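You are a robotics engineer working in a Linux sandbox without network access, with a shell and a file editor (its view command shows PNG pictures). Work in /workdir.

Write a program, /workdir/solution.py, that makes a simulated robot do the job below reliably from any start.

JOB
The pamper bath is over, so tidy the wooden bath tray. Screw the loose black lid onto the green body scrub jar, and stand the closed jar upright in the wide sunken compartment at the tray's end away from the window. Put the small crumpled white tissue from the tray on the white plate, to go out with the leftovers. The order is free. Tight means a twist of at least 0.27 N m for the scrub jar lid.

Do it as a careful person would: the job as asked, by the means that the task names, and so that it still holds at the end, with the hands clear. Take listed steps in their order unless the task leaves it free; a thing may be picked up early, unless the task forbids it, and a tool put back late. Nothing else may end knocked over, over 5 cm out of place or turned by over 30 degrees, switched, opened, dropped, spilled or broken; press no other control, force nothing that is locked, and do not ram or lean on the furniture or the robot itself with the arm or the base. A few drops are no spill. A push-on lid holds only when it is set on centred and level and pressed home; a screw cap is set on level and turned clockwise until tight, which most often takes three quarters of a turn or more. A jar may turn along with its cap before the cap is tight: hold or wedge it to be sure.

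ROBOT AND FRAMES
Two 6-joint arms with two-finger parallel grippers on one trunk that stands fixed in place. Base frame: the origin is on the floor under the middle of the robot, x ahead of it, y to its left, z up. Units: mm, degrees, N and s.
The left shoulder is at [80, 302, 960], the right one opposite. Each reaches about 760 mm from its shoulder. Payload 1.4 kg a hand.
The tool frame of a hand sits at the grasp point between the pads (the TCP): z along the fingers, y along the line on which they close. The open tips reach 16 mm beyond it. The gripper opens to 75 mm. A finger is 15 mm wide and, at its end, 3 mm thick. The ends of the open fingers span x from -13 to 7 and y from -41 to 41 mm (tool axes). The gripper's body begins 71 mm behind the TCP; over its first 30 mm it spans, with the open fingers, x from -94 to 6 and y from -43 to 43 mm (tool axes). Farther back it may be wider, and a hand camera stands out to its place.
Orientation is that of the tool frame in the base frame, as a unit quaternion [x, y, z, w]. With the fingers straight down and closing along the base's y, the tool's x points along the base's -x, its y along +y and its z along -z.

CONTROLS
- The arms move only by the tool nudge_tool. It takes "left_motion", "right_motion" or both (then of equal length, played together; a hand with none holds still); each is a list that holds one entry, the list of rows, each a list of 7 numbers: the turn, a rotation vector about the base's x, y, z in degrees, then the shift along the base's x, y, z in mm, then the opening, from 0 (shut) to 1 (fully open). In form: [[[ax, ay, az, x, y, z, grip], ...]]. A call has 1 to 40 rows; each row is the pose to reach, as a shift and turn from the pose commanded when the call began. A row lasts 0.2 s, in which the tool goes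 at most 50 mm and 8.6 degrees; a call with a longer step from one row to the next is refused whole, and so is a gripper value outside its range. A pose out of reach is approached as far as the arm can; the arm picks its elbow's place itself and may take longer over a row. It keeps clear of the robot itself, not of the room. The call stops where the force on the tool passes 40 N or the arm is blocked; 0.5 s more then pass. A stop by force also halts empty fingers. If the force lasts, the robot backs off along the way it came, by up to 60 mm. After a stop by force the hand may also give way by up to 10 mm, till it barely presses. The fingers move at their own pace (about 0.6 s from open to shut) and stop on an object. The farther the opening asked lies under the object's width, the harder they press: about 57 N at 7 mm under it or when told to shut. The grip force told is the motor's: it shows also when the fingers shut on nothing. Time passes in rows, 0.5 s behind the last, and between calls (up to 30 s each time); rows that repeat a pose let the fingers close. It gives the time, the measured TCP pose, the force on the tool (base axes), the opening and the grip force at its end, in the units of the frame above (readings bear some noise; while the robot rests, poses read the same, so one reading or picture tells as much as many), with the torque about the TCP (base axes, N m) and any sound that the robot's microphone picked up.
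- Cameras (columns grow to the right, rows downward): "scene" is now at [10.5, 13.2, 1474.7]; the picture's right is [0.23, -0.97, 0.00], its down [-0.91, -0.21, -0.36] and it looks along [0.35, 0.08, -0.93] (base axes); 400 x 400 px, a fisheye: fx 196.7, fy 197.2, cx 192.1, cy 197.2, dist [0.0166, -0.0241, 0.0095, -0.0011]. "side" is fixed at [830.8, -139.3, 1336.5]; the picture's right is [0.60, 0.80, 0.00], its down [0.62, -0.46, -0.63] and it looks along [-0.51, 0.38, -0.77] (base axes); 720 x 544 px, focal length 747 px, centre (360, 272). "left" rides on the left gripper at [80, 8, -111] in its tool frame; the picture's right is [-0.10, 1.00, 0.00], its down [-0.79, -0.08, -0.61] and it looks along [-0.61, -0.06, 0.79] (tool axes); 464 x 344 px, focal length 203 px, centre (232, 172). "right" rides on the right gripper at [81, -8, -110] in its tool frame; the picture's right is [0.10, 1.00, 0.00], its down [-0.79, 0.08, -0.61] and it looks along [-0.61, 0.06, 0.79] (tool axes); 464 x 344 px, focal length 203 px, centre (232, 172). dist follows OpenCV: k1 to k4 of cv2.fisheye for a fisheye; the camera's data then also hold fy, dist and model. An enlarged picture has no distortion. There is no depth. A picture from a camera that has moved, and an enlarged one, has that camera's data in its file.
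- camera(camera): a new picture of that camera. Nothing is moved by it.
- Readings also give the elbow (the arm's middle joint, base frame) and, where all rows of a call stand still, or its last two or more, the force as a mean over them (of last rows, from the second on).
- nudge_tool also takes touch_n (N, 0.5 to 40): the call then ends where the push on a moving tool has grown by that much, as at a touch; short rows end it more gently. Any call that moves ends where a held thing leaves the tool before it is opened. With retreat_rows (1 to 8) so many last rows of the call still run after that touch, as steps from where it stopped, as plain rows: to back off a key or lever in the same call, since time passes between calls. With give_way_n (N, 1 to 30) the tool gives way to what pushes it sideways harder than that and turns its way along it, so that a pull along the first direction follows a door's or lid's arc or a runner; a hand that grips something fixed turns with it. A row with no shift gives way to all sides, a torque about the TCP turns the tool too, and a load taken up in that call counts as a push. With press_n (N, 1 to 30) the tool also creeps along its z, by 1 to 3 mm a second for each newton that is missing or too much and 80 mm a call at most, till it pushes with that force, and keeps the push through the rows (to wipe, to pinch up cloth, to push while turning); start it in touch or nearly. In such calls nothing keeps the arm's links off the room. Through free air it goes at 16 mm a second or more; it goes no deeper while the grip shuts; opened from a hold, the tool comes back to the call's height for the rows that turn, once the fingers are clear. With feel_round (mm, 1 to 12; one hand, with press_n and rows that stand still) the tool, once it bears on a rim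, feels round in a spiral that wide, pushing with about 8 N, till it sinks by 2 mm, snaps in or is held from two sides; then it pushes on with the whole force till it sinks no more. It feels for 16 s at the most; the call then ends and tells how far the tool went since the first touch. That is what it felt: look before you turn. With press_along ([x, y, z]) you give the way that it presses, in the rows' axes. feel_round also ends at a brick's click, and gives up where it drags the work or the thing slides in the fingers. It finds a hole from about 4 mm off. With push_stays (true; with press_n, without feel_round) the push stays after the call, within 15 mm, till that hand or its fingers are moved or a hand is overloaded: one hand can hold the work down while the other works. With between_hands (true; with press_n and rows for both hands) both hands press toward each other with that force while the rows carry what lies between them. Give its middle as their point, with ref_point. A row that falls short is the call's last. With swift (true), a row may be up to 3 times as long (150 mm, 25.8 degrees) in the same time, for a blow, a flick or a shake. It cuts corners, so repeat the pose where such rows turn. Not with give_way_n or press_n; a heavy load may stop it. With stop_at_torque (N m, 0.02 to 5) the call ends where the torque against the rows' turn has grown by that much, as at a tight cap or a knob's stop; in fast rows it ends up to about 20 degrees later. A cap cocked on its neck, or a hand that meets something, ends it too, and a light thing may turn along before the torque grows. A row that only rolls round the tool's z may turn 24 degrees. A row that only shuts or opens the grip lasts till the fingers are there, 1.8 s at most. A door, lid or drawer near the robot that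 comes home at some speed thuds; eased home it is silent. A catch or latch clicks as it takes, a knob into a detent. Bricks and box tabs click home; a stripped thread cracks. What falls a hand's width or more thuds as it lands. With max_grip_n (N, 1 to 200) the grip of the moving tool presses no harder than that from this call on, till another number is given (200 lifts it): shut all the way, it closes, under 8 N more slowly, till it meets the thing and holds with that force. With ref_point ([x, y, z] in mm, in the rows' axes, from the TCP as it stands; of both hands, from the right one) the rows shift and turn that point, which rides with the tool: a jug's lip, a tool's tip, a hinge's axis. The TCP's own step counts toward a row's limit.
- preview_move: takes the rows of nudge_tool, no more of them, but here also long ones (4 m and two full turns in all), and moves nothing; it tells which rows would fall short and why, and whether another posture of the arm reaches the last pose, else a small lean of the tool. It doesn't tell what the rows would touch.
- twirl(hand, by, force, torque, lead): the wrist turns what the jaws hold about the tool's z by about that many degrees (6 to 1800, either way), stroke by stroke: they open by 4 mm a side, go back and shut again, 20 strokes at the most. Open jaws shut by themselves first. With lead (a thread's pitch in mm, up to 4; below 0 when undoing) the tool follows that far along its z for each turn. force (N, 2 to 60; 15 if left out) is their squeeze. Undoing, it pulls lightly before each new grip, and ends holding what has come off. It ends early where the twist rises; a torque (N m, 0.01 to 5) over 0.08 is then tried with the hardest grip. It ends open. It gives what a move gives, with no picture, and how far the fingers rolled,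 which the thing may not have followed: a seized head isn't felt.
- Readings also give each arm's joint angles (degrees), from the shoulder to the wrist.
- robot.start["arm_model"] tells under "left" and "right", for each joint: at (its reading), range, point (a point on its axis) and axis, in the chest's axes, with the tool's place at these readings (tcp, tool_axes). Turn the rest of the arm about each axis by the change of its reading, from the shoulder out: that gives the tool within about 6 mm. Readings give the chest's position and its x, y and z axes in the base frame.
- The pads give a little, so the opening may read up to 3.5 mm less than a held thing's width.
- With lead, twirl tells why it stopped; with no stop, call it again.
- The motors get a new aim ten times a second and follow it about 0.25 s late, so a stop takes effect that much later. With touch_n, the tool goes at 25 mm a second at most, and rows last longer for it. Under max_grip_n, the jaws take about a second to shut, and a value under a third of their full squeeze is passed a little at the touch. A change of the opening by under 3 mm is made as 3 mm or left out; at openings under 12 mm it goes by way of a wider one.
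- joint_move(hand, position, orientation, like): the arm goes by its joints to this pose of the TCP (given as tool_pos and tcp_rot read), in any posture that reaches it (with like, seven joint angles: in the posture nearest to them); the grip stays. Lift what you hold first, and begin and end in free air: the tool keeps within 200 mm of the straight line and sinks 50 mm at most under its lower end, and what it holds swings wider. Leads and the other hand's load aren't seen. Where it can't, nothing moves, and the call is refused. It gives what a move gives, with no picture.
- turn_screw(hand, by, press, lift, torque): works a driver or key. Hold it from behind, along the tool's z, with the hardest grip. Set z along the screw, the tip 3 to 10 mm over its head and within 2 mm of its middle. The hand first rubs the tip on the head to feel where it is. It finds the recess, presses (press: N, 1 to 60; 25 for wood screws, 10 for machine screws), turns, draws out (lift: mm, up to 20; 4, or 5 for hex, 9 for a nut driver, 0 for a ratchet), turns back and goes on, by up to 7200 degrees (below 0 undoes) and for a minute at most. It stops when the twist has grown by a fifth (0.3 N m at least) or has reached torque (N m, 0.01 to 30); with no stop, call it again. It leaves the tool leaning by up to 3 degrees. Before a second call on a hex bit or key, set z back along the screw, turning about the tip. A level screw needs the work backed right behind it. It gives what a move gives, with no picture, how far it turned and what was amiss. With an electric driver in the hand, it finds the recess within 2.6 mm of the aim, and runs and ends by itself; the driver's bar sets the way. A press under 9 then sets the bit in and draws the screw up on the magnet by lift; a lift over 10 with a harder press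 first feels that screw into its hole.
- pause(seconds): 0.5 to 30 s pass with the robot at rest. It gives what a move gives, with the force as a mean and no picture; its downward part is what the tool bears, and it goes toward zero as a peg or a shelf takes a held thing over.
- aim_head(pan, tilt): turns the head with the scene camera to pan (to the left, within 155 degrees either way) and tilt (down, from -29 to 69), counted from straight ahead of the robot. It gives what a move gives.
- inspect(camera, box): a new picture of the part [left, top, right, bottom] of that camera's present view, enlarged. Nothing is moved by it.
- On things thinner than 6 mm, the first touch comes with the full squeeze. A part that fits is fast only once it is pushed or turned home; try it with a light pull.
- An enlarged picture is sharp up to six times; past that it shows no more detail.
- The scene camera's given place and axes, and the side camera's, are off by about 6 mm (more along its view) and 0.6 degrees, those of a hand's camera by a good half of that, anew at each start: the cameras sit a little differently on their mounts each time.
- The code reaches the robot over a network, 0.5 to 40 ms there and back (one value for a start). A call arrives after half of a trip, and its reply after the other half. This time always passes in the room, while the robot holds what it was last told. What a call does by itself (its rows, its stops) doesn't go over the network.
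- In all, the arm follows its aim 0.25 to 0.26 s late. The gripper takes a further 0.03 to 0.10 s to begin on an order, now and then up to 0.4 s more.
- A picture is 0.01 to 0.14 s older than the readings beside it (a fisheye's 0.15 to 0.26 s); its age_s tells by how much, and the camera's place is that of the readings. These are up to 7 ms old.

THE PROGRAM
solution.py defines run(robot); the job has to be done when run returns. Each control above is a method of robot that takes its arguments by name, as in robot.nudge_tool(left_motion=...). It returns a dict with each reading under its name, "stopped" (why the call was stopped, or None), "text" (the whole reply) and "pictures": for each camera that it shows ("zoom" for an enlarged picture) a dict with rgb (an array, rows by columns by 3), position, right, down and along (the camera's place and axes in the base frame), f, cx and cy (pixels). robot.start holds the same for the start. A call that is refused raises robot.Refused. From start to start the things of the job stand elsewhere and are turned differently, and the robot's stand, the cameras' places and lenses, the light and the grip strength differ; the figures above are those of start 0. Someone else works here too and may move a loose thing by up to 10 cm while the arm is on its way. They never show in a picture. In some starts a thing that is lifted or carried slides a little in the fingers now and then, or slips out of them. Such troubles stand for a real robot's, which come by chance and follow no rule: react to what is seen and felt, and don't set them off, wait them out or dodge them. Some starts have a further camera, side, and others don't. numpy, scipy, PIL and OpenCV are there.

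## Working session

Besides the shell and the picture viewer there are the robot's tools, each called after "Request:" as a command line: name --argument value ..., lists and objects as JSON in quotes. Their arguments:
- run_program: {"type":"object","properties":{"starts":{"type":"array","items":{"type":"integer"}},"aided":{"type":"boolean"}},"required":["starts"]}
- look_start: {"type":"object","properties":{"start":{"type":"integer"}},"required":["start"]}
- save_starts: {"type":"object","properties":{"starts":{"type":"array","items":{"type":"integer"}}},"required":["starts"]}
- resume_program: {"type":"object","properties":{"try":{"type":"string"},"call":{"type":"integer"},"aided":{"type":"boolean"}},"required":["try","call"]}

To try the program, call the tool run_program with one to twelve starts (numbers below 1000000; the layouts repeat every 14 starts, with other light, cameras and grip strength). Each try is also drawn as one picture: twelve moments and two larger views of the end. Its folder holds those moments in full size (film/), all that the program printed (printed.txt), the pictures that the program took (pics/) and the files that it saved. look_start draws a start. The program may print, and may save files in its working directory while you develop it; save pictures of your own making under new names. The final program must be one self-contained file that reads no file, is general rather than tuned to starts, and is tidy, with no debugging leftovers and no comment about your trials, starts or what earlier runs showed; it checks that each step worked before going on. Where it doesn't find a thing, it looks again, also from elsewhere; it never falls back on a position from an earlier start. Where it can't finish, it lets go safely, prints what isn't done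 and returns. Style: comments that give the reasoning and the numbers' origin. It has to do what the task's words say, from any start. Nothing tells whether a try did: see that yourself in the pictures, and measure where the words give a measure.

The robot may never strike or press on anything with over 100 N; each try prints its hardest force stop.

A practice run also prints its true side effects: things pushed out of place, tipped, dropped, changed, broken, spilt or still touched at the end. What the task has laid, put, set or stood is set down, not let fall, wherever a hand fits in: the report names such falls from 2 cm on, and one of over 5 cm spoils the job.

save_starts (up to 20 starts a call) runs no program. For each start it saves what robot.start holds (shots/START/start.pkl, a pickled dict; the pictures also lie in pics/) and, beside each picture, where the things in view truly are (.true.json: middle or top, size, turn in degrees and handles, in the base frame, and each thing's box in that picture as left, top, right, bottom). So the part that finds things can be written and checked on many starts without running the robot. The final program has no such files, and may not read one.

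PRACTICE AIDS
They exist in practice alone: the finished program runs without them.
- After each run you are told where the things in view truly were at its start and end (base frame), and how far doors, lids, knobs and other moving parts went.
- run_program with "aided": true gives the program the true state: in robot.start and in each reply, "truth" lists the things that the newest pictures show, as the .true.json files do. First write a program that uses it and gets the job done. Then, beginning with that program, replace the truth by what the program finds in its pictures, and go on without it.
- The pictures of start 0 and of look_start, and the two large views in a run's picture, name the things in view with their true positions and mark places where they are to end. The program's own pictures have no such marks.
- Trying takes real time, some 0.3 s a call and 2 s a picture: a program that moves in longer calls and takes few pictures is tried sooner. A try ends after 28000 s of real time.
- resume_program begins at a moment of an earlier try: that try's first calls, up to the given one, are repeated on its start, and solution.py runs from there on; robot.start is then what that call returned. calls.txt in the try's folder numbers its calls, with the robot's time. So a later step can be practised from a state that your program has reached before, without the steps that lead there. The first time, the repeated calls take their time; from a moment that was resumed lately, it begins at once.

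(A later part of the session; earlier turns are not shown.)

```bash
cd /workdir; cat src/70_tissue.py
```

```text
# ---------------------------------------------------------------- the tissue

TISSUE_OPENING = 54.0     # a little more than its longest side of 42 mm, and still slim enough for the things beside it
TISSUE_LIFT = 40.0        # clears wrapper, rails and the plate's rim, yet a slip would be no real fall
PLATE_VIEW = (-45, 320)   # above this place on the tray the hand sees the whole plate


class TissueJob:
    """The tissue lies beside the wine glass, so the hand comes in flat from the side, under the bowl."""

    name = "putting the tissue on the plate"

    def __init__(self, bench):
        self.bench, self.left = bench, bench.left
        self.wrapper = None
        self.carried = False

    def work(self):
        """Choose a free spot on the plate, bring the tissue there and see that it lies there."""
        bench = self.bench
        bench.overlook(10, 190)   # rails, end and plate all show here, which fixes the hand's error best
        view = bench.overlook(*PLATE_VIEW)
        if (self.carried or bench.tissue is None) and tissue_on_plate(view, bench.plate) > 1:
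            return
        spot = find_free_spot(view, bench.plate) - bench.plate
        self.take()
        self.put(spot)
        if tissue_on_plate(bench.overlook(*PLATE_VIEW), bench.plate) < 1:
            raise Trouble("the tissue does not show on the plate")

    def put_aside(self):
        """After a mishap the tissue may be set down wherever it is."""

    def room(self, position, frame):
        """How much the hand in this pose has to spare, each thing counted by what a touch would do to it."""
        bench = self.bench
        if bench.reach(self.left, position, frame) < 6:
            return -np.inf
        cloud = hand_cloud(TISSUE_OPENING)
        points = position + frame.apply(cloud)
        behind_tips = points[cloud[:, 2] < -15]
        across, _, z = bench.tray.local(behind_tips).T
        tray = np.hypot((np.abs(across) - TRAY_HALF).clip(0), (z - END_BAR).clip(0)).min()
        plate, foot, *glass = bench.posts()
        room = min(distance(points, glass), 10 + min(tray, distance(behind_tips, [plate]), distance(points, [foot])))
        if self.wrapper is not None:
            dome = [(self.wrapper, WRAPPER_RADIUS, DECK, self.wrapper[2] + 4),
                    (self.wrapper, 0.65 * WRAPPER_RADIUS, DECK, DECK + WRAPPER_HEIGHT)]
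            room = min(room, 20 + distance(points, dome))
        return room

    def approach(self, place, leans, enough):
        """Heading and lean with the most room at this place; of equal ones, that straight from the shoulder."""
        natural = azimuth(place - self.left.chain.points[0])
        room, heading, lean = max(
            (min(self.room(place, attitude(natural + swing, lean)), enough) - 0.01 * (abs(swing) + lean),
             natural + swing, lean) for swing in range(-72, 73, 8) for lean in leans)
        if room < 8:   # about twice what the corrected hand errs by
            raise Trouble("the hand has no room there")
        return heading, lean

    def hover(self, heading, rise, leans, low=False):
        """Go to a pose behind and above the tissue, as upright as the glass and the arm's reach allow, and look.

        Returns None where there is no room for that. A `low` look may show too little of tray and plate to go by.
        """
        bench, left = self.bench, self.left
        for back in (50, 75, 100):
            for lean in leans:
                position, frame = bench.tissue - back * level(heading) + rise * UP, attitude(heading, lean)
                if self.room(position, frame) > 25:
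                    left.settle(position, frame, within=4, speed=18, tries=2)
                    return bench.close_up(left, bench.register(left, needed=not low), bench.tissue)
        return None

    def take(self):
        """Look at the tissue from above, again from the side that it is taken from, and pinch it lightly."""
        bench, left = self.bench, self.left
        left.opening = TISSUE_OPENING / 75
        for guess in bench.sightings(bench.tissue, bench.spot_tissue, (PLATE_VIEW, (-40, 390))):
            bench.tissue = guess
            view = self.hover(azimuth(guess - left.chain.points[0]) - 20, 160, (20, 26, 32))
            bench.tissue = view and sure(find_tissue(view, guess, (30, 30, 0)), 0.5)
            if bench.tissue is not None:
                break
        else:
            raise Trouble("the tissue is not in sight")
        self.wrapper = sure(find_wrapper(view, bench.tissue, 70), 0.5)
        heading, lean = self.approach(bench.tissue + 3 * UP, range(24, 69, 4), 26)
        frame, ahead, aside = attitude(heading, lean), level(heading), level(heading + 90)
        # From this low the picture tells the tissue's bearing well, but not its distance.
        view = self.hover(heading, 105, (min(lean, 38), lean), low=True)
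        seen = view and sure(find_tissue(view, bench.tissue, (20, 20, 0)), 0.4)
        if seen is None:
            raise Trouble("the tissue is not where it was")
        grip = bench.tissue + aside * ((seen - bench.tissue) @ aside) + 3 * UP - 3 * ahead
        left.settle(grip - 28 * ahead + 32 * UP, frame, within=2, speed=12, tries=3)
        left.go(grip, frame, speed=5, touching=True)
        # Squeezed against the rib, the tissue would jolt the tray and upset the fruit in the glass. So the hand steps
        # aside by more than its sideways error of up to 8 mm, and the closing fingers move the tissue off the rib.
        beyond = bench.tray.local(bench.tissue)[1] - RIB
        if abs(beyond) < 30:
            left.go(grip + 11 * np.sign(beyond * aside @ bench.tray.axes[1]) * aside, frame, speed=3, touching=True)
        left.grasp(8, 48, "tissue", firmly=False)
        self.carried = True
        left.go(left.position - 6 * ahead + TISSUE_LIFT * UP, frame, speed=6)

    def put(self, spot):
        """Lay the tissue down at this offset from the plate's middle."""
        bench, left = self.bench, self.left
        for _ in range(3):
            down = at_height(bench.plate + spot, PLATE_WELL + TISSUE_HEIGHT / 2 + 3)
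            frame = attitude(*self.approach(down, (32, 36, 40), 20))
            above = at_height(down, left.position[2])
            left.go((left.position + above) / 2, speed=12)   # out from under the glass before the hand rights itself
            left.go(above, frame, speed=12)
            plate = sure(find_plate(bench.look(left), bench.plate, 110), 0.22)   # from here only half of its rim shows
            if plate is None or np.linalg.norm(plate - bench.plate) < 20:
                break
            bench.plate = plate
        left.settle(down + 12 * UP, frame, within=3, tries=2)
        left.go(down, frame, speed=3, push=1.0)
        left.open(left.read("grip_width") + 16)
        left.go(left.position + 45 * UP - 20 * level(left.heading), speed=6)
```

```bash
cd /workdir; cat runs/090_start84/printed.txt | head -60; cat runs/090_start84/calls.txt | head -30; grep -n "does not make out" -B40 -A15 solution.py | head -150; cat dev/r6.py
```

```text
Trouble: the left camera does not make out its fingertips.
     find_lid [ 48.3 196.8 602. ] 0.83
     find_tissue [-78.3 480.5 604. ] 0.80
Done: closing the scrub jar and standing it in the end compartment.
     find_plate [ 19.8 355.3 604.8] 0.92
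     find_lid [ 48.5 196.  602. ] 0.84
     find_tissue [-79.5 480.  604. ] 0.81
  [0] c16 overlook L [  8.1 188.3 768.8] h-45 w75.1 | jar [-59.4 192.4 629. ] t0 lid [ 50.2 198.7 595. ] t0
     corr [ 0.9 -2.9  0.8] [ -1.2 -12.2   4. ] m0.94
  [1] c18 overlook L [-44.1 319.  771.1] h-45 w75.1 | jar [-59.4 192.4 629. ] t0 lid [ 50.2 198.7 595. ] t0
     corr [ 1.1  0.3 -0.3] [-1.2  2.1 -0.3] m0.95
  [2] c20 take>hover L [-120.5  450.2  764.6] h-7 w53.9 | tis [-78.5 487.2 604. ] t0 plate [ 21.9 357.1 598. ] t0
     corr [-0.2  0.9 -0.1] [ 2.5  2.1 -2. ] m0.89
  [3] c21 take>hover L [-120.3  453.5  762.6] h-7 w53.9 | tis [-78.5 487.2 604. ] t0 plate [ 21.9 357.1 598. ] t0
     find_tissue [-79.8 488.1 604. ] 0.72
     find_wrapper [-80.8 435.7 599. ] 0.83
  [4] c24 take>hover L [-117.9  454.   707.1] h-3 w53.9 | tis [-78.5 487.2 604. ] t0 plate [ 21.9 357.1 598. ] t0
     corr [-1.   0.7 -0.7] [4.6 1.3 1.6] m0.72
  [5] c25 take>hover L [-115.7  458.2  708.7] h-4 w53.9 | tis [-78.5 487.2 604. ] t0 plate [ 21.9 357.1 598. ] t0
     find_tissue [-73.3 494.1 604. ] 0.68
  [6] c34 put L [ 10.1 357.7 646.3] h-3 w26.1 | tis [ 13.4 352.9 640. ] t27 plate [ 21.9 357.1 598. ] t0
     find_plate [ 22.  363.2 604.8] 0.47
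  [7] c41 overlook L [-45.8 319.1 769.5] h-45 w38.9 | jar [-59.4 192.4 629. ] t0 lid [ 50.2 198.7 595. ] t0
     corr [ 1.1 -1.4  1. ] [-5.3 -1.5 -0.5] m0.92
     tissue_on_plate 2.98
Done: putting the tissue on the plate.
END call 42 t 73.9
                                                                                                                                                                                                                                                                                                                                                                                                                                                                                                                                                                                                                                                                                                                                                                                                                                                                                                                                                                                                                                                                                                                                                                                                                                                                                                                                                                                                                                                                                                                                                                                                                                                                                                                                                                                                                                                                                                                                                                                                                                                                                                                                                                                                                                              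                                                                                                                                                                                                                                                                                                                                                      
1 0.1 s inspect
2 3.3 s nudge_tool
3 3.4 s inspect
4 5.6 s nudge_tool
5 5.6 s inspect
6 7.9 s nudge_tool
7 8.0 s inspect
8 10.2 s nudge_tool
9 10.2 s inspect
10 13.5 s nudge_tool
11 15.0 s aim_head
12 15.0 s inspect
13 17.0 s aim_head
14 17.0 s inspect
15 22.9 s nudge_tool
16 22.9 s camera
17 26.3 s nudge_tool
18 26.3 s camera
19 29.6 s nudge_tool
20 29.6 s camera
21 29.7 s inspect
22 33.4 s nudge_tool
23 34.9 s nudge_tool
24 35.0 s camera
25 35.3 s inspect
26 37.9 s nudge_tool
27 39.5 s nudge_tool
28 42.7 s nudge_tool
29 44.8 s nudge_tool
30 47.4 s nudge_tool
946-
947-    def sightings(self, first, spot, stretches):
948-        """Places where a thing seems to be: the first one, then those that the hand sees from above the tray."""
949-        if first is not None:
950-            yield first
951-        for across, along in stretches:
952-            place = spot(self.overlook(across, along))
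953-            if place is not None:
954-                yield place
955-
956-    def look(self, arm, box=None):
957-        """A picture of the hand's camera, with the hand itself blanked out."""
958-        if box:
959-            picture = self.robot.inspect(camera=arm.side, box=[int(edge) for edge in box])["pictures"]["zoom"]
960-        else:
961-            picture = self.robot.camera(camera=arm.side)["pictures"][arm.side]
962-        return self.seen(arm, picture)
963-
964-    def close_up(self, arm, view, place):
965-        """An enlarged picture of what lies round this place in the hand's view."""
966-        half = np.array([76, 57])
967-        middle = np.clip(view.project(place), half, view.blue.shape[::-1] - half)
968-        return self.look(arm, (*(middle - half), *(middle + half)))
969-
970-    def seen(self, arm, picture):
971-        """The view that this picture of the hand's camera gives."""
972-        view = View(picture, arm)
973-        for part in hand_shape(arm.read("grip_width")):
974-            view.hide(arm.to_world(part))
975-        return view
976-
977-    def calibrate(self, arm):
978-        """Find the camera's true place on the hand; the ground behind the fingertips must differ from them."""
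979-        for _ in range(3):
980-            picture = self.robot.inspect(camera=arm.side, box=[150, 100, 314, 222])["pictures"]["zoom"]
981-            lens, match = find_lens(arm, View(picture, arm))
982-            if match > 0.7:
983-                arm.lens, arm.calibrated = lens, True
984-                return
985-            arm.go(arm.position + [30, 0, 0], turn(20 * UP) * arm.orientation)
986:        raise Trouble(f"the {arm.side} camera does not make out its fingertips")
987-
988-    def register(self, arm, hidden=(), needed=True):
989-        """Correct the arm's readings by laying the outlines of tray and plate on its picture, which is returned.
990-
991-        Unless it is `needed`, a correction that cannot be trusted is just left out.
992-        """
993-        picture = self.robot.camera(camera=arm.side)["pictures"][arm.side]
994-        view, tcp = self.seen(arm, picture), arm.position
995-        for corners in hidden:
996-            view.hide(corners)
997-        rails, (rim, round_rim) = self.tray.outline(view.eye), circle(PLATE_RADIUS, count=64)
998-
999-        def outline(change):
1000-            # Moving the things the opposite way is the same as moving the camera.
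1001-            points, ahead = joined([rails, (self.plate + rim + [*change[6:], 0], round_rim)])
# dev: the tissue job alone
JarJob.work = lambda self: None
def run(robot): drive(robot)
```

```bash
cd /workdir; grep -l "make out" runs/*/printed.txt; ls runs/090_start84/pics | head -30; wc -l src/*
```

```text
runs/042_start20/printed.txt
runs/057_start33/printed.txt
runs/064_start52/printed.txt
runs/064_start54/printed.txt
runs/090_start84/printed.txt
000_left.json
000_left.png
000_right.json
000_right.png
000_scene.json
000_scene.png
000_side.json
000_side.png
001_zoom.json
001_zoom.png
003_zoom.json
003_zoom.png
006_zoom.json
006_zoom.png
008_zoom.json
008_zoom.png
010_zoom.json
010_zoom.png
014_zoom.json
014_zoom.png
016_zoom.json
016_zoom.png
019_left.json
019_left.png
021_left.json
021_left.png
024_left.json
024_left.png
025_zoom.json
025_zoom.png
   57 src/10_head.py
  276 src/20_arm.py
  142 src/30_view.py
  364 src/40_things.py
  216 src/50_bench.py
  484 src/60_jar.py
  126 src/70_tissue.py
   48 src/80_run.py
 1713 total
```

```bash
cd /workdir; cat src/80_run.py; cat src/50_bench.py; python3 mont.py 3 500 1.0 runs/090_start84/pics/00{1,3,6,8}_zoom.png runs/090_start84/pics/010_zoom.png
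```

```text
# ---------------------------------------------------------------- the whole job

ATTEMPTS = 6   # for each of the two jobs; every one begins with a new look


def tried(robot, step, *arguments):
    """Whether the step went through; if not, the reason is printed."""
    try:
        step(*arguments)
    except (Trouble, robot.Refused, ValueError) as trouble:   # the last is a fit that finds nothing to work on
        print(f"Trouble: {trouble}.")
        return False
    return True


def attempt(bench, job):
    bench.survey()
    job.work()


def recover(robot, bench, job):
    """Put down what the hands hold, at its place or else where they are, and take them away from it."""
    if not tried(robot, job.put_aside):
        tried(robot, job.put_aside)   # a slip on the way changes what is left to do
    for arm in (bench.right, bench.left):
        if arm.grip:
            tried(robot, arm.set_down)
        # Fingers that have shut on nothing stay shut until they are out, so as to push nothing over.
        if arm.opening == 0 and arm.read("grip_width") > 8:
            tried(robot, arm.release, arm.read("grip_width") + 16)
    if bench.left.position[2] < CRUISE - 10:
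        tried(robot, bench.left.back_off, 60)


def run(robot):
    bench = Bench(robot)
    for job in (JarJob(bench), TissueJob(bench)):
        for _ in range(ATTEMPTS):
            if tried(robot, attempt, bench, job):
                print(f"Done: {job.name}.")
                break
            recover(robot, bench, job)
        else:
            print(f"Not done: {job.name}.")
    for arm in (bench.right, bench.left):
        tried(robot, bench.park, arm)


# ---------------------------------------------------------------- looking and planning

PARKS = {"left": np.array([260.0, 520, 880]), "right": np.array([330.0, -300, 850])}   # out of the head's sight line
CLOSE_UP = (116, 20, 348, 192)    # the part of a hand's picture round and before the fingertips
GRIP_VIEW = (116, 50, 348, 222)   # the same for the lid between the fingers
JAR_VIEW = (94, 0, 370, 205)      # the same, wider, for a jar whose place is not sure
SIDE_VIEW = (120, 62, 344, 228)   # the same for the jar as the right hand comes up to it
CRUISE = 770.0                    # TCP height at which a carried jar clears everything but the glass


@functools.cache
def hand_cloud(width):
    """Points that fill the hand, its camera and the wrist, in tool axes."""
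    camera = np.array([[x, y, z] for x in (74, 110) for y in (-26, 26) for z in (-138, -102)])
    wrist = drum(36, -250, -100)[::3] + [-45, 0, 0]
    shares = np.linspace(0, 1, 7)[:, None, None, None]
    parts = [part + shares * (part[:, None] - part) for part in hand_shape(width) + [camera, wrist]]
    return np.unique(np.vstack([part.reshape(-1, 3) for part in parts]).round(), axis=0)


def distance(points, posts):
    """Least distance of the points from upright cylinders (middle, radius, bottom, top); negative inside."""
    least = np.inf
    for middle, radius, bottom, top in posts:
        out = np.linalg.norm(points[:, :2] - middle[:2], axis=1) - radius
        over = np.maximum(points[:, 2] - top, bottom - points[:, 2])
        gaps = np.where(np.maximum(out, over) < 0, np.maximum(out, over), np.hypot(out.clip(0), over.clip(0)))
        least = min(least, gaps.min())
    return least


class Bench:
    """The robot at the tray, and where it has seen the things."""

    def __init__(self, robot):
        self.robot = robot
        self.left, self.right = Arm(robot, "left"), Arm(robot, "right")
        self.left.other, self.right.other = self.right, self.left
        self.tray = self.plate = self.glass = None
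        self.plate_rough = True                     # so far only the head has seen the plate
        self.jar = self.lid = self.tissue = None    # the jar's bottom, the lid's top, the tissue's middle

    def park(self, arm):
        """Take the open hand away from the tray."""
        if arm is self.left and arm.position[2] < CRUISE - 10:
            arm.go(at_height(arm.position, CRUISE), slack=20)
        arm.opening = 1.0
        arm.skew, arm.offset = Rotation.identity(), np.zeros(3)   # corrections hold only near where they were made
        if np.linalg.norm(arm.position - PARKS[arm.side]) > 30:
            arm.glide(PARKS[arm.side], attitude(20, 0))

    def travel(self, arm, position, orientation, height=CRUISE, speed=25.0):
        """Up, across and down to a pose."""
        height = max(height, position[2])
        if arm.position[2] < height - 15:
            arm.go(at_height(arm.position, height), speed=speed)
        arm.go(at_height(position, height), orientation, speed)
        if position[2] < height:
            arm.go(position, orientation, speed / 2)

    def head_view(self, pan, tilt):
        """The middle of the head's picture; enlarged, it is free of the fisheye's distortion."""
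        self.robot.aim_head(pan=pan, tilt=tilt)
        return View(self.robot.inspect(camera="scene", box=[120, 120, 270, 270])["pictures"]["zoom"])

    def survey(self):
        """Look over the whole tray with the head, the arms out of the way."""
        for arm in (self.right, self.left):
            if not arm.calibrated:
                self.calibrate(arm)
            self.park(arm)
        for pan, tilt in ((22, 59), (0, 59), (42, 59), (20, 45), (-25, 59)):
            view = self.head_view(pan, tilt)
            tray, tray_match = find_tray(view)
            plate, plate_match = find_plate(view, tray.point(0, 350, 0), 200)
            if tray_match > 0.5 and plate_match > 0.6:
                break
        else:
            raise Trouble("the tray with its plate is not in sight")
        self.tray, self.plate, self.plate_rough = tray, plate, True
        self.glass = find_glass(view, tray.point(0, 500, 0), 120)[0]
        # Jar and lid belong on the robot's side of the plate; what the head misses, the hand searches for later.
        self.jar = sure(find_label(view, tray.point(0, 200, DECK), (170, 170, 0)), 0.25)
        if self.jar is not None and tray.local(self.jar)[1] < SLOT + JAR_RADIUS:
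            self.jar = find_label(view, at_height(self.jar, FLOOR), (20, 20, 0))[0]
        self.lid = self.spot_lid(view)
        self.tissue = self.spot_tissue(view)

    def only_wood(self, view):
        """Blank out all but the tray's free top; the things on and round it have grey and white patches too."""
        view.clear *= view.shadow(np.array([self.tray.point(across, along, z) for across in (-TRAY_HALF, TRAY_HALF)
                                            for along in (0, 610) for z in (DECK, DECK + TISSUE_HEIGHT)]))
        view.hide(self.plate + ring(PLATE_RADIUS - 8))
        view.hide(at_height(self.glass, 0) + drum(*GLASS_BOWL))
        if self.jar is not None:
            view.hide(self.jar + drum(JAR_RADIUS, 0, JAR_HEIGHT))
        view.grid = self.tray.axes
        return view

    def spot_lid(self, view):
        return sure(find_lid(self.only_wood(view), self.tray.point(0, 200, 0), (TRAY_HALF - 35, 170, 0)), 0.5)

    def spot_tissue(self, view):
        return sure(find_tissue(self.only_wood(view), self.tray.point(0, 420, 0), (TRAY_HALF - 15, 200, 0)), 0.55)

    def sightings(self, first, spot, stretches):
        """Places where a thing seems to be: the first one, then those that the hand sees from above the tray."""
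        if first is not None:
            yield first
        for across, along in stretches:
            place = spot(self.overlook(across, along))
            if place is not None:
                yield place

    def look(self, arm, box=None):
        """A picture of the hand's camera, with the hand itself blanked out."""
        if box:
            picture = self.robot.inspect(camera=arm.side, box=[int(edge) for edge in box])["pictures"]["zoom"]
        else:
            picture = self.robot.camera(camera=arm.side)["pictures"][arm.side]
        return self.seen(arm, picture)

    def close_up(self, arm, view, place):
        """An enlarged picture of what lies round this place in the hand's view."""
        half = np.array([76, 57])
        middle = np.clip(view.project(place), half, view.blue.shape[::-1] - half)
        return self.look(arm, (*(middle - half), *(middle + half)))

    def seen(self, arm, picture):
        """The view that this picture of the hand's camera gives."""
        view = View(picture, arm)
        for part in hand_shape(arm.read("grip_width")):
            view.hide(arm.to_world(part))
        return view

    def calibrate(self, arm):
        """Find the camera's true place on the hand; the ground behind the fingertips must differ from them."""
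        for _ in range(3):
            picture = self.robot.inspect(camera=arm.side, box=[150, 100, 314, 222])["pictures"]["zoom"]
            lens, match = find_lens(arm, View(picture, arm))
            if match > 0.7:
                arm.lens, arm.calibrated = lens, True
                return
            arm.go(arm.position + [30, 0, 0], turn(20 * UP) * arm.orientation)
        raise Trouble(f"the {arm.side} camera does not make out its fingertips")

    def register(self, arm, hidden=(), needed=True):
        """Correct the arm's readings by laying the outlines of tray and plate on its picture, which is returned.

        Unless it is `needed`, a correction that cannot be trusted is just left out.
        """
        picture = self.robot.camera(camera=arm.side)["pictures"][arm.side]
        view, tcp = self.seen(arm, picture), arm.position
        for corners in hidden:
            view.hide(corners)
        rails, (rim, round_rim) = self.tray.outline(view.eye), circle(PLATE_RADIUS, count=64)

        def outline(change):
            # Moving the things the opposite way is the same as moving the camera.
            points, ahead = joined([rails, (self.plate + rim + [*change[6:], 0], round_rim)])
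            back = turn(-change[:3])
            return tcp + back.apply(points - tcp - change[3:6]), back.apply(ahead)

        def fit(tilt, spread):
            # The glossy frame's inner edge is some 10 pixels from the outer one, but less steep in plain brightness.
            return view.fit(view.blue ** 2, outline, np.r_[tilt, np.zeros(6)], np.repeat(spread, [3, 3, 2]), 16,
                            faint=5, rivals=14)

        change, match = (None, 0) if self.plate_rough else fit((0, 0), (1.2, 4, 1.0))
        if match < 0.75:   # the hand may be up to 8 degrees off, too far for a single fit to find its way
            fits = [fit(tilt, (3, 10, 5.0 if self.plate_rough else 1.5)) for tilt in lattice((4, 4), 4)]
            change, match = max(fits, key=lambda pair: pair[1])
        # Once corrected, the hand strays by about 10 mm between looks. A moved plate can fake a much larger jump,
        # so that is only believed if nearly all of the outline agrees.
        jump = arm.offset.any() and np.linalg.norm(change[3:6]) > 18
        if match < (0.92 if jump else 0.55):
            if needed:
                raise Trouble(f"the {arm.side} camera does not see tray and plate where they were")
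            return self.seen(arm, picture)
        arm.correct(change[:3], change[3:6])
        if self.plate_rough:
            self.plate, self.plate_rough = self.plate + [*change[6:], 0], False
        return self.seen(arm, picture)

    def overlook(self, across, along):
        """Bring the left hand over the tray, or as near to that as it reaches well, and look at rails and plate."""
        frame = attitude(self.tray.heading - 90, 12)
        for back in range(0, 150, 10):
            position = self.tray.point(across - back, along, CRUISE)
            if self.reach(self.left, position, frame) > 10:
                break
        self.travel(self.left, position, frame)
        return self.register(self.left)

    def posts(self):
        """Plate and glass as upright cylinders."""
        return [(self.plate, PLATE_RADIUS, DECK, PLATE_RIM + 5), (self.glass, GLASS_FOOT, DECK, DECK + 5),
                (self.glass, 8, DECK, 700), (self.glass, *GLASS_BOWL)]

    def clearance(self, points, posts):
        """Least distance of the points from the tray's rails and the posts."""
        across, _, z = self.tray.local(points).T
        rails = np.hypot((np.abs(np.abs(across) - TRAY_HALF + 7) - 7).clip(0), (z - END_BAR).clip(0))
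        return min(rails.min(), distance(points, posts))

    def reach(self, arm, position, orientation):
        """Degrees left to the joint limits in this pose."""
        return arm.chain.comfort(arm.solve(position, orientation, arm.chain.at))


def sure(finding, enough):
    """What was found, if it matches well enough."""
    place, match = finding
    return place if match >= enough else None
```

View /workdir/v.png

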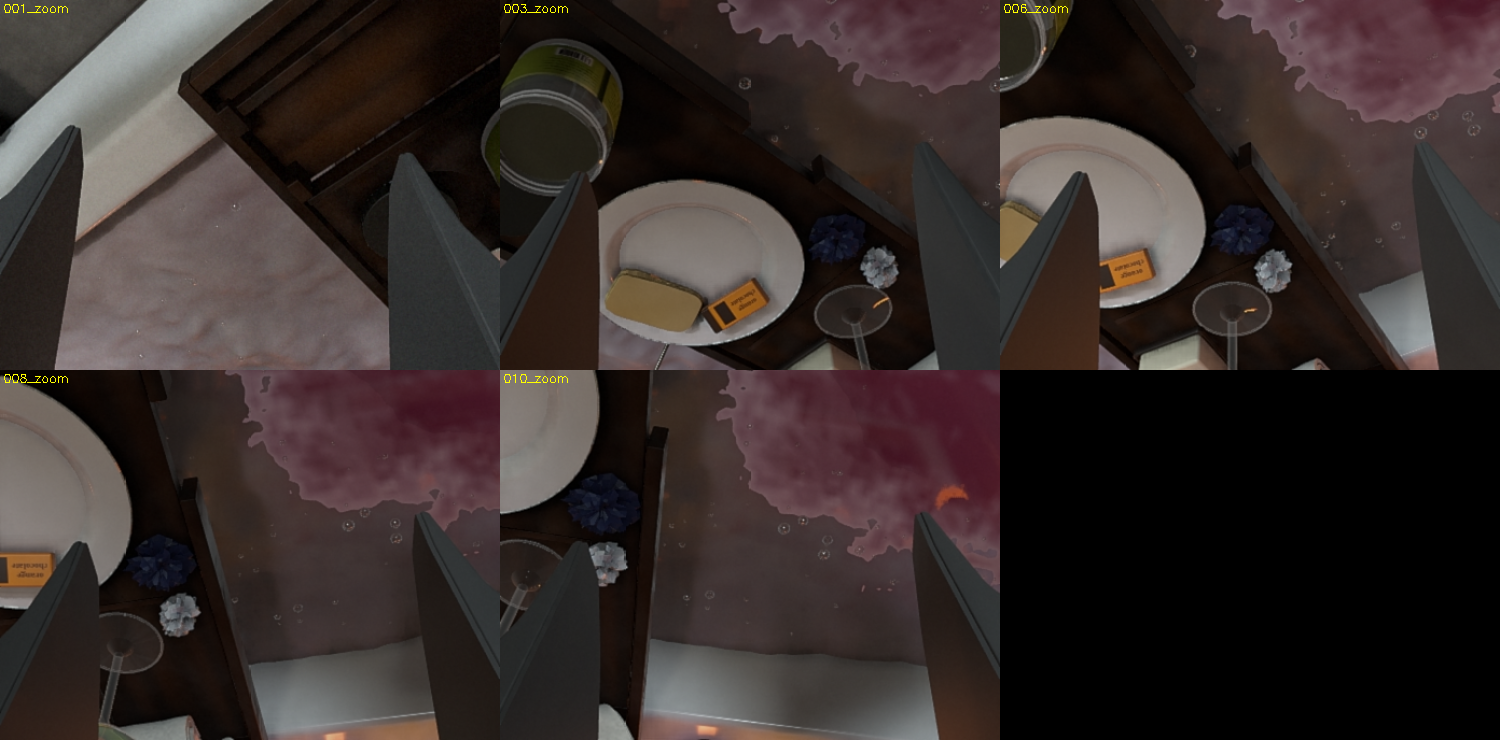

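```bash
cd /workdir; grep -n "def find_lens" -B22 -A32 src/40_things.py; cat src/30_view.py
```

```text
50-
51-    def point(self, across, along, z):
52-        return self.end + np.array([across, along, z]) @ self.axes
53-
54-    def local(self, point):
55-        return (point - self.end) @ self.axes.T
56-
57-    def outline(self, eye, overhang=0.0):
58-        """The frame's outer edges, clockwise, but for sides whose wall shows to an eye more than `overhang` outside."""
59-        across, along, _ = self.local(eye)
60-        lines = []
61-        if along > -overhang:
62-            end = END_BAR if along > 0 else END_FOOT
63-            lines.append(((TRAY_HALF - 8, 0, end), (8 - TRAY_HALF, 0, end)))
64-        for first, last in ((12, 296), (388, 560)):   # both rails are interrupted beside the plate
65-            if across > -TRAY_HALF - overhang:
66-                lines.append(((-TRAY_HALF, first, RAIL), (-TRAY_HALF, last, RAIL)))
67-            if across < TRAY_HALF + overhang:
68-                lines.append(((TRAY_HALF, last, RAIL), (TRAY_HALF, first, RAIL)))
69-        return joined(stroke(self.point(*a), self.point(*b), 8.0) for a, b in lines)
70-
71-
72:def find_lens(arm, view):
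73-    """Where the camera really sits on the hand, from where the fingertips show; returns how well they matched."""
74-    points, ahead = joined(stroke(a, b, 2.5) for a, b in zip(FINGER, FINGER[1:]))
75-    points = points + [0, arm.read("grip_width") / 2, 0]
76-    points, ahead = (np.vstack([half, half * [1, -1, 1]]) for half in (points, ahead))
77-    points = arm.to_world(points)
78-    aside = np.cross(arm.orientation.apply(ahead), points - view.eye)
79-    aside /= np.linalg.norm(aside, axis=1)[:, None]
80-    image = cv2.GaussianBlur(np.sqrt(view.rgb + 3), (0, 0), 0.8)
81-
82-    def score(shifts, step):
83-        # The ground may be lighter or darker than the fingers, so any change of colour counts.
84-        moved, gap = points - arm.orientation.apply(shifts)[:, None], max(0.7 * step, 0.35) * aside
85-        change = view.sample(image, view.project(moved + gap)) - view.sample(image, view.project(moved - gap))
86-        return np.tanh(np.linalg.norm(np.nan_to_num(change), axis=-1) / 1.5).mean(1)
87-
88-    shift, match = view.seek(score, np.zeros(3), (12, 12, 14), 2.0, 0.125)
89-    return arm.lens + shift, match
90-
91-
92-def find_tray(view):
93-    """The tray as the head sees it: a dark strip of known width whose one end points to the robot."""
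94-    image = cv2.GaussianBlur(view.blue, (0, 0), 1.5)
95-    plan = np.array([(side, along) for side in (-1, 1) for along in range(25, 500, 40)]
96-                    + [(across, 0) for across in np.linspace(-0.8, 0.8, 12)], float)
97-    inside = np.c_[plan[:, 0] * (TRAY_HALF - 8), np.maximum(plan[:, 1], 8), np.zeros(len(plan))]
98-    outside = inside + np.where(plan[:, 1:] > 0, plan[:, :1] * [28, 0, 0], [0, -34, 0])
99-    middle, best = view.ground(np.array(view.blue.shape[::-1]) / 2, RAIL), (-1, None)
100-    for heading in range(-30, 121, 3):
101-        axes = Tray(middle, heading).axes
102-        ends = middle + lattice((130, 200, 0), 10.0) @ axes - 330 * axes[1]
103-        scores = view.contrast(image, ends, outside @ axes, inside @ axes, 3.0)
104-        best = max(best, (scores.max(), Tray(ends[scores.argmax()], heading)), key=lambda pair: pair[0])


# ---------------------------------------------------------------- pictures

def ring(radius, z=0.0, count=48):
    """Points of a level circle round the origin, anticlockwise from above."""
    angles = np.linspace(0, 2 * np.pi, count, endpoint=False)
    return np.c_[radius * np.cos(angles), radius * np.sin(angles), np.full(count, z)]


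def drum(radius, bottom, top):
    """Corners of an upright cylinder round the origin."""
    return np.vstack([ring(radius, bottom, 24), ring(radius, top, 24)])


def lattice(spans, step):
    """Offsets `step` apart that fill +-spans."""
    ticks = [np.arange(-(span // step), span // step + 1) * step for span in spans]
    return np.stack(np.meshgrid(*ticks), -1).reshape(-1, len(spans))


def hand_shape(width):
    """Corners of the gripper's convex parts in tool axes, two fingers and the body: its stated size, a little more."""
    finger = np.array([[7, 0, 16], [-10, 0, 11], [7, 3, 16], [7, 0, -70], [7, 26, -66], [-90, 0, -70], [-90, 26, -66]])
    fingers = [(finger + [0, width / 2, 0]) * [1, sign, 1] for sign in (-1, 1)]
    body = np.array([[x, y, z] for x in (-94, 12) for y in (-60, 60) for z in (-64, -105)])
    return fingers + [body]


class View:
    """A picture together with the true place of its camera."""

    def __init__(self, picture, arm=None):
        self.rgb = picture["rgb"].astype(np.float32)
        self.f = picture["f"]
        self.middle = np.array([picture["cx"], picture["cy"]]) - 0.5   # it is stated from the pixel's corner
        self.axes = np.array([picture[name] for name in ("right", "down", "along")], float)
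        self.eye = np.array(picture["position"], float)
        # Wood has next to no blue in it, so everything else stands out best in that channel.
        self.blue = cv2.GaussianBlur(np.sqrt(self.rgb[..., 2] + 3), (0, 0), 0.8)
        self.smooth = cv2.GaussianBlur(self.rgb, (0, 0), 1.2)
        self.clear = np.ones(self.blue.shape, np.float32)
        self.grid = np.eye(3)   # axes along which a search spreads
        if arm:
            self.axes, self.eye = arm.skew.apply(self.axes), arm.to_world(arm.lens)

    def project(self, points):
        local = (points - self.eye) @ self.axes.T
        return self.middle + self.f * local[..., :2] / np.maximum(local[..., 2:], 5.0)

    def ground(self, pixel, z):
        """The point at height z that shows at this pixel."""
        ray = np.r_[(pixel - self.middle) / self.f, 1] @ self.axes
        return self.eye + ray * (z - self.eye[2]) / ray[2]

    def facing(self, place):
        """Axes of the plane through the place that lies square to the line of sight; a ball looks round in it."""
        sight = (place - self.eye) / np.linalg.norm(place - self.eye)
        aside = np.cross(sight, self.axes[1])
        aside /= np.linalg.norm(aside)
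        return np.array([aside, np.cross(sight, aside), sight])

    def gap(self, place, step):
        """How far to either side of an edge to compare, in mm: the search's step, or the blur if that is more."""
        return max(step, 1.5 * np.linalg.norm(place - self.eye) / self.f)

    def shadow(self, corners):
        """The pixels that this convex body covers, with a small margin."""
        hull = cv2.convexHull(np.clip(self.project(corners), -5000, 5000).astype(np.int32))
        return cv2.polylines(cv2.fillConvexPoly(np.zeros_like(self.clear), hull, 1), [hull], True, 1, 5)

    def hide(self, corners):
        """Leave what this convex body covers out of all searches."""
        self.clear *= 1 - self.shadow(corners)

    def sample(self, image, pixels):
        """Image values at the pixels; nan where they are hidden or outside."""
        grid = pixels.reshape(-1, pixels.shape[-2], 2).astype(np.float32)
        values = cv2.remap(image, grid, None, cv2.INTER_LINEAR, borderMode=cv2.BORDER_REPLICATE)
        values[cv2.remap(self.clear, grid, None, cv2.INTER_NEAREST) == 0] = np.nan
        return values.reshape(pixels.shape[:-1] + image.shape[2:])

    def contrast(self, image, places, bright, dark, enough):
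        """For each place, how well (-1 to 1) the `bright` points around it outshine their `dark` partners."""
        gain = self.sample(image, self.project(places[:, None] + bright))
        gain -= self.sample(image, self.project(places[:, None] + dark))
        seen = np.isfinite(gain).sum(1)
        return np.nansum(np.tanh(gain / enough), 1) / np.maximum(seen, 0.6 * len(bright))

    def seek(self, score, guess, spans, step, finest):
        """The place within +-spans of the guess that scores best, by ever finer grids, and its score."""
        free = np.array(spans) > 0
        while True:
            places = guess + lattice(spans, step) @ self.grid
            scores = score(places, step)
            guess = places[scores.argmax()]
            if step <= finest:
                return guess, scores.max()
            spans, step = 1.5 * step * free, step / 2

    def edges(self, image, points, ahead, reach, either):
        """Look sideways from each point of an outline for the steepest rise to its left, as seen going `ahead`.

        With `either`, a fall counts as well.
        """
        pixels = self.project(points)
        along = self.project(points + ahead) - pixels
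        along /= np.linalg.norm(along, axis=1)[:, None] + 1e-9
        left = along[:, ::-1] * [1, -1]
        ticks = np.arange(-reach - 1.5, reach + 1.6, 0.5)
        across = pixels[:, None] + ticks[:, None] * left[:, None]
        profile = np.mean([self.sample(image, across + k * along[:, None]) for k in (-1.5, 0, 1.5)], 0)
        rise = np.nan_to_num(profile[:, 4:] - profile[:, :-4])
        signs = np.sign(rise) if either else np.ones_like(rise)
        rise = rise * signs
        best = rise[:, 1:-1].argmax(1) + 1
        before, peak, after = (rise[np.arange(len(best)), best + k] for k in (-1, 0, 1))
        nudge = np.clip(0.5 * (after - before) / (2 * peak - before - after + 1e-6), -1, 1)
        # Light bleeds a third of a pixel into the dark side of an edge.
        found = pixels + (ticks[best + 2] + 0.5 * nudge + 0.3 * signs[np.arange(len(best)), best])[:, None] * left
        return found, left, np.where(np.isfinite(profile[:, len(ticks) // 2]), peak, np.nan)

    def fit(self, image, outline, guess, spread, reach, faint=0.5, rivals=2, either=False):
        """Parameters that lay `outline(parameters)` on the picture's edges, and the share of it that then matches.

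        The parameters are expected within `spread` of zero. A point matches if it lies on the steepest edge
        within `rivals` pixels of it.
        """
        def misses(parameters):
            return ((self.project(outline(parameters)[0]) - found) * left).sum(1)[strength > faint]

        def costs(parameters):
            # Wrong edges weigh little; neighbouring points err together, so each counts for a fraction.
            miss = misses(parameters) / max(reach / 5, 0.5)
            return np.r_[0.6 * np.sign(miss) * np.sqrt(np.log1p(miss ** 2)), parameters / spread]

        while reach >= 2:
            found, left, strength = self.edges(image, *outline(guess), reach, either)
            guess = least_squares(costs, guess, x_scale=spread, method="lm", max_nfev=25 * len(guess)).x
            reach /= 2
        found, left, strength = self.edges(image, *outline(guess), rivals, either)
        return guess, (np.abs(misses(guess)) < 1).sum() / max(np.isfinite(strength).sum(), 20)
```

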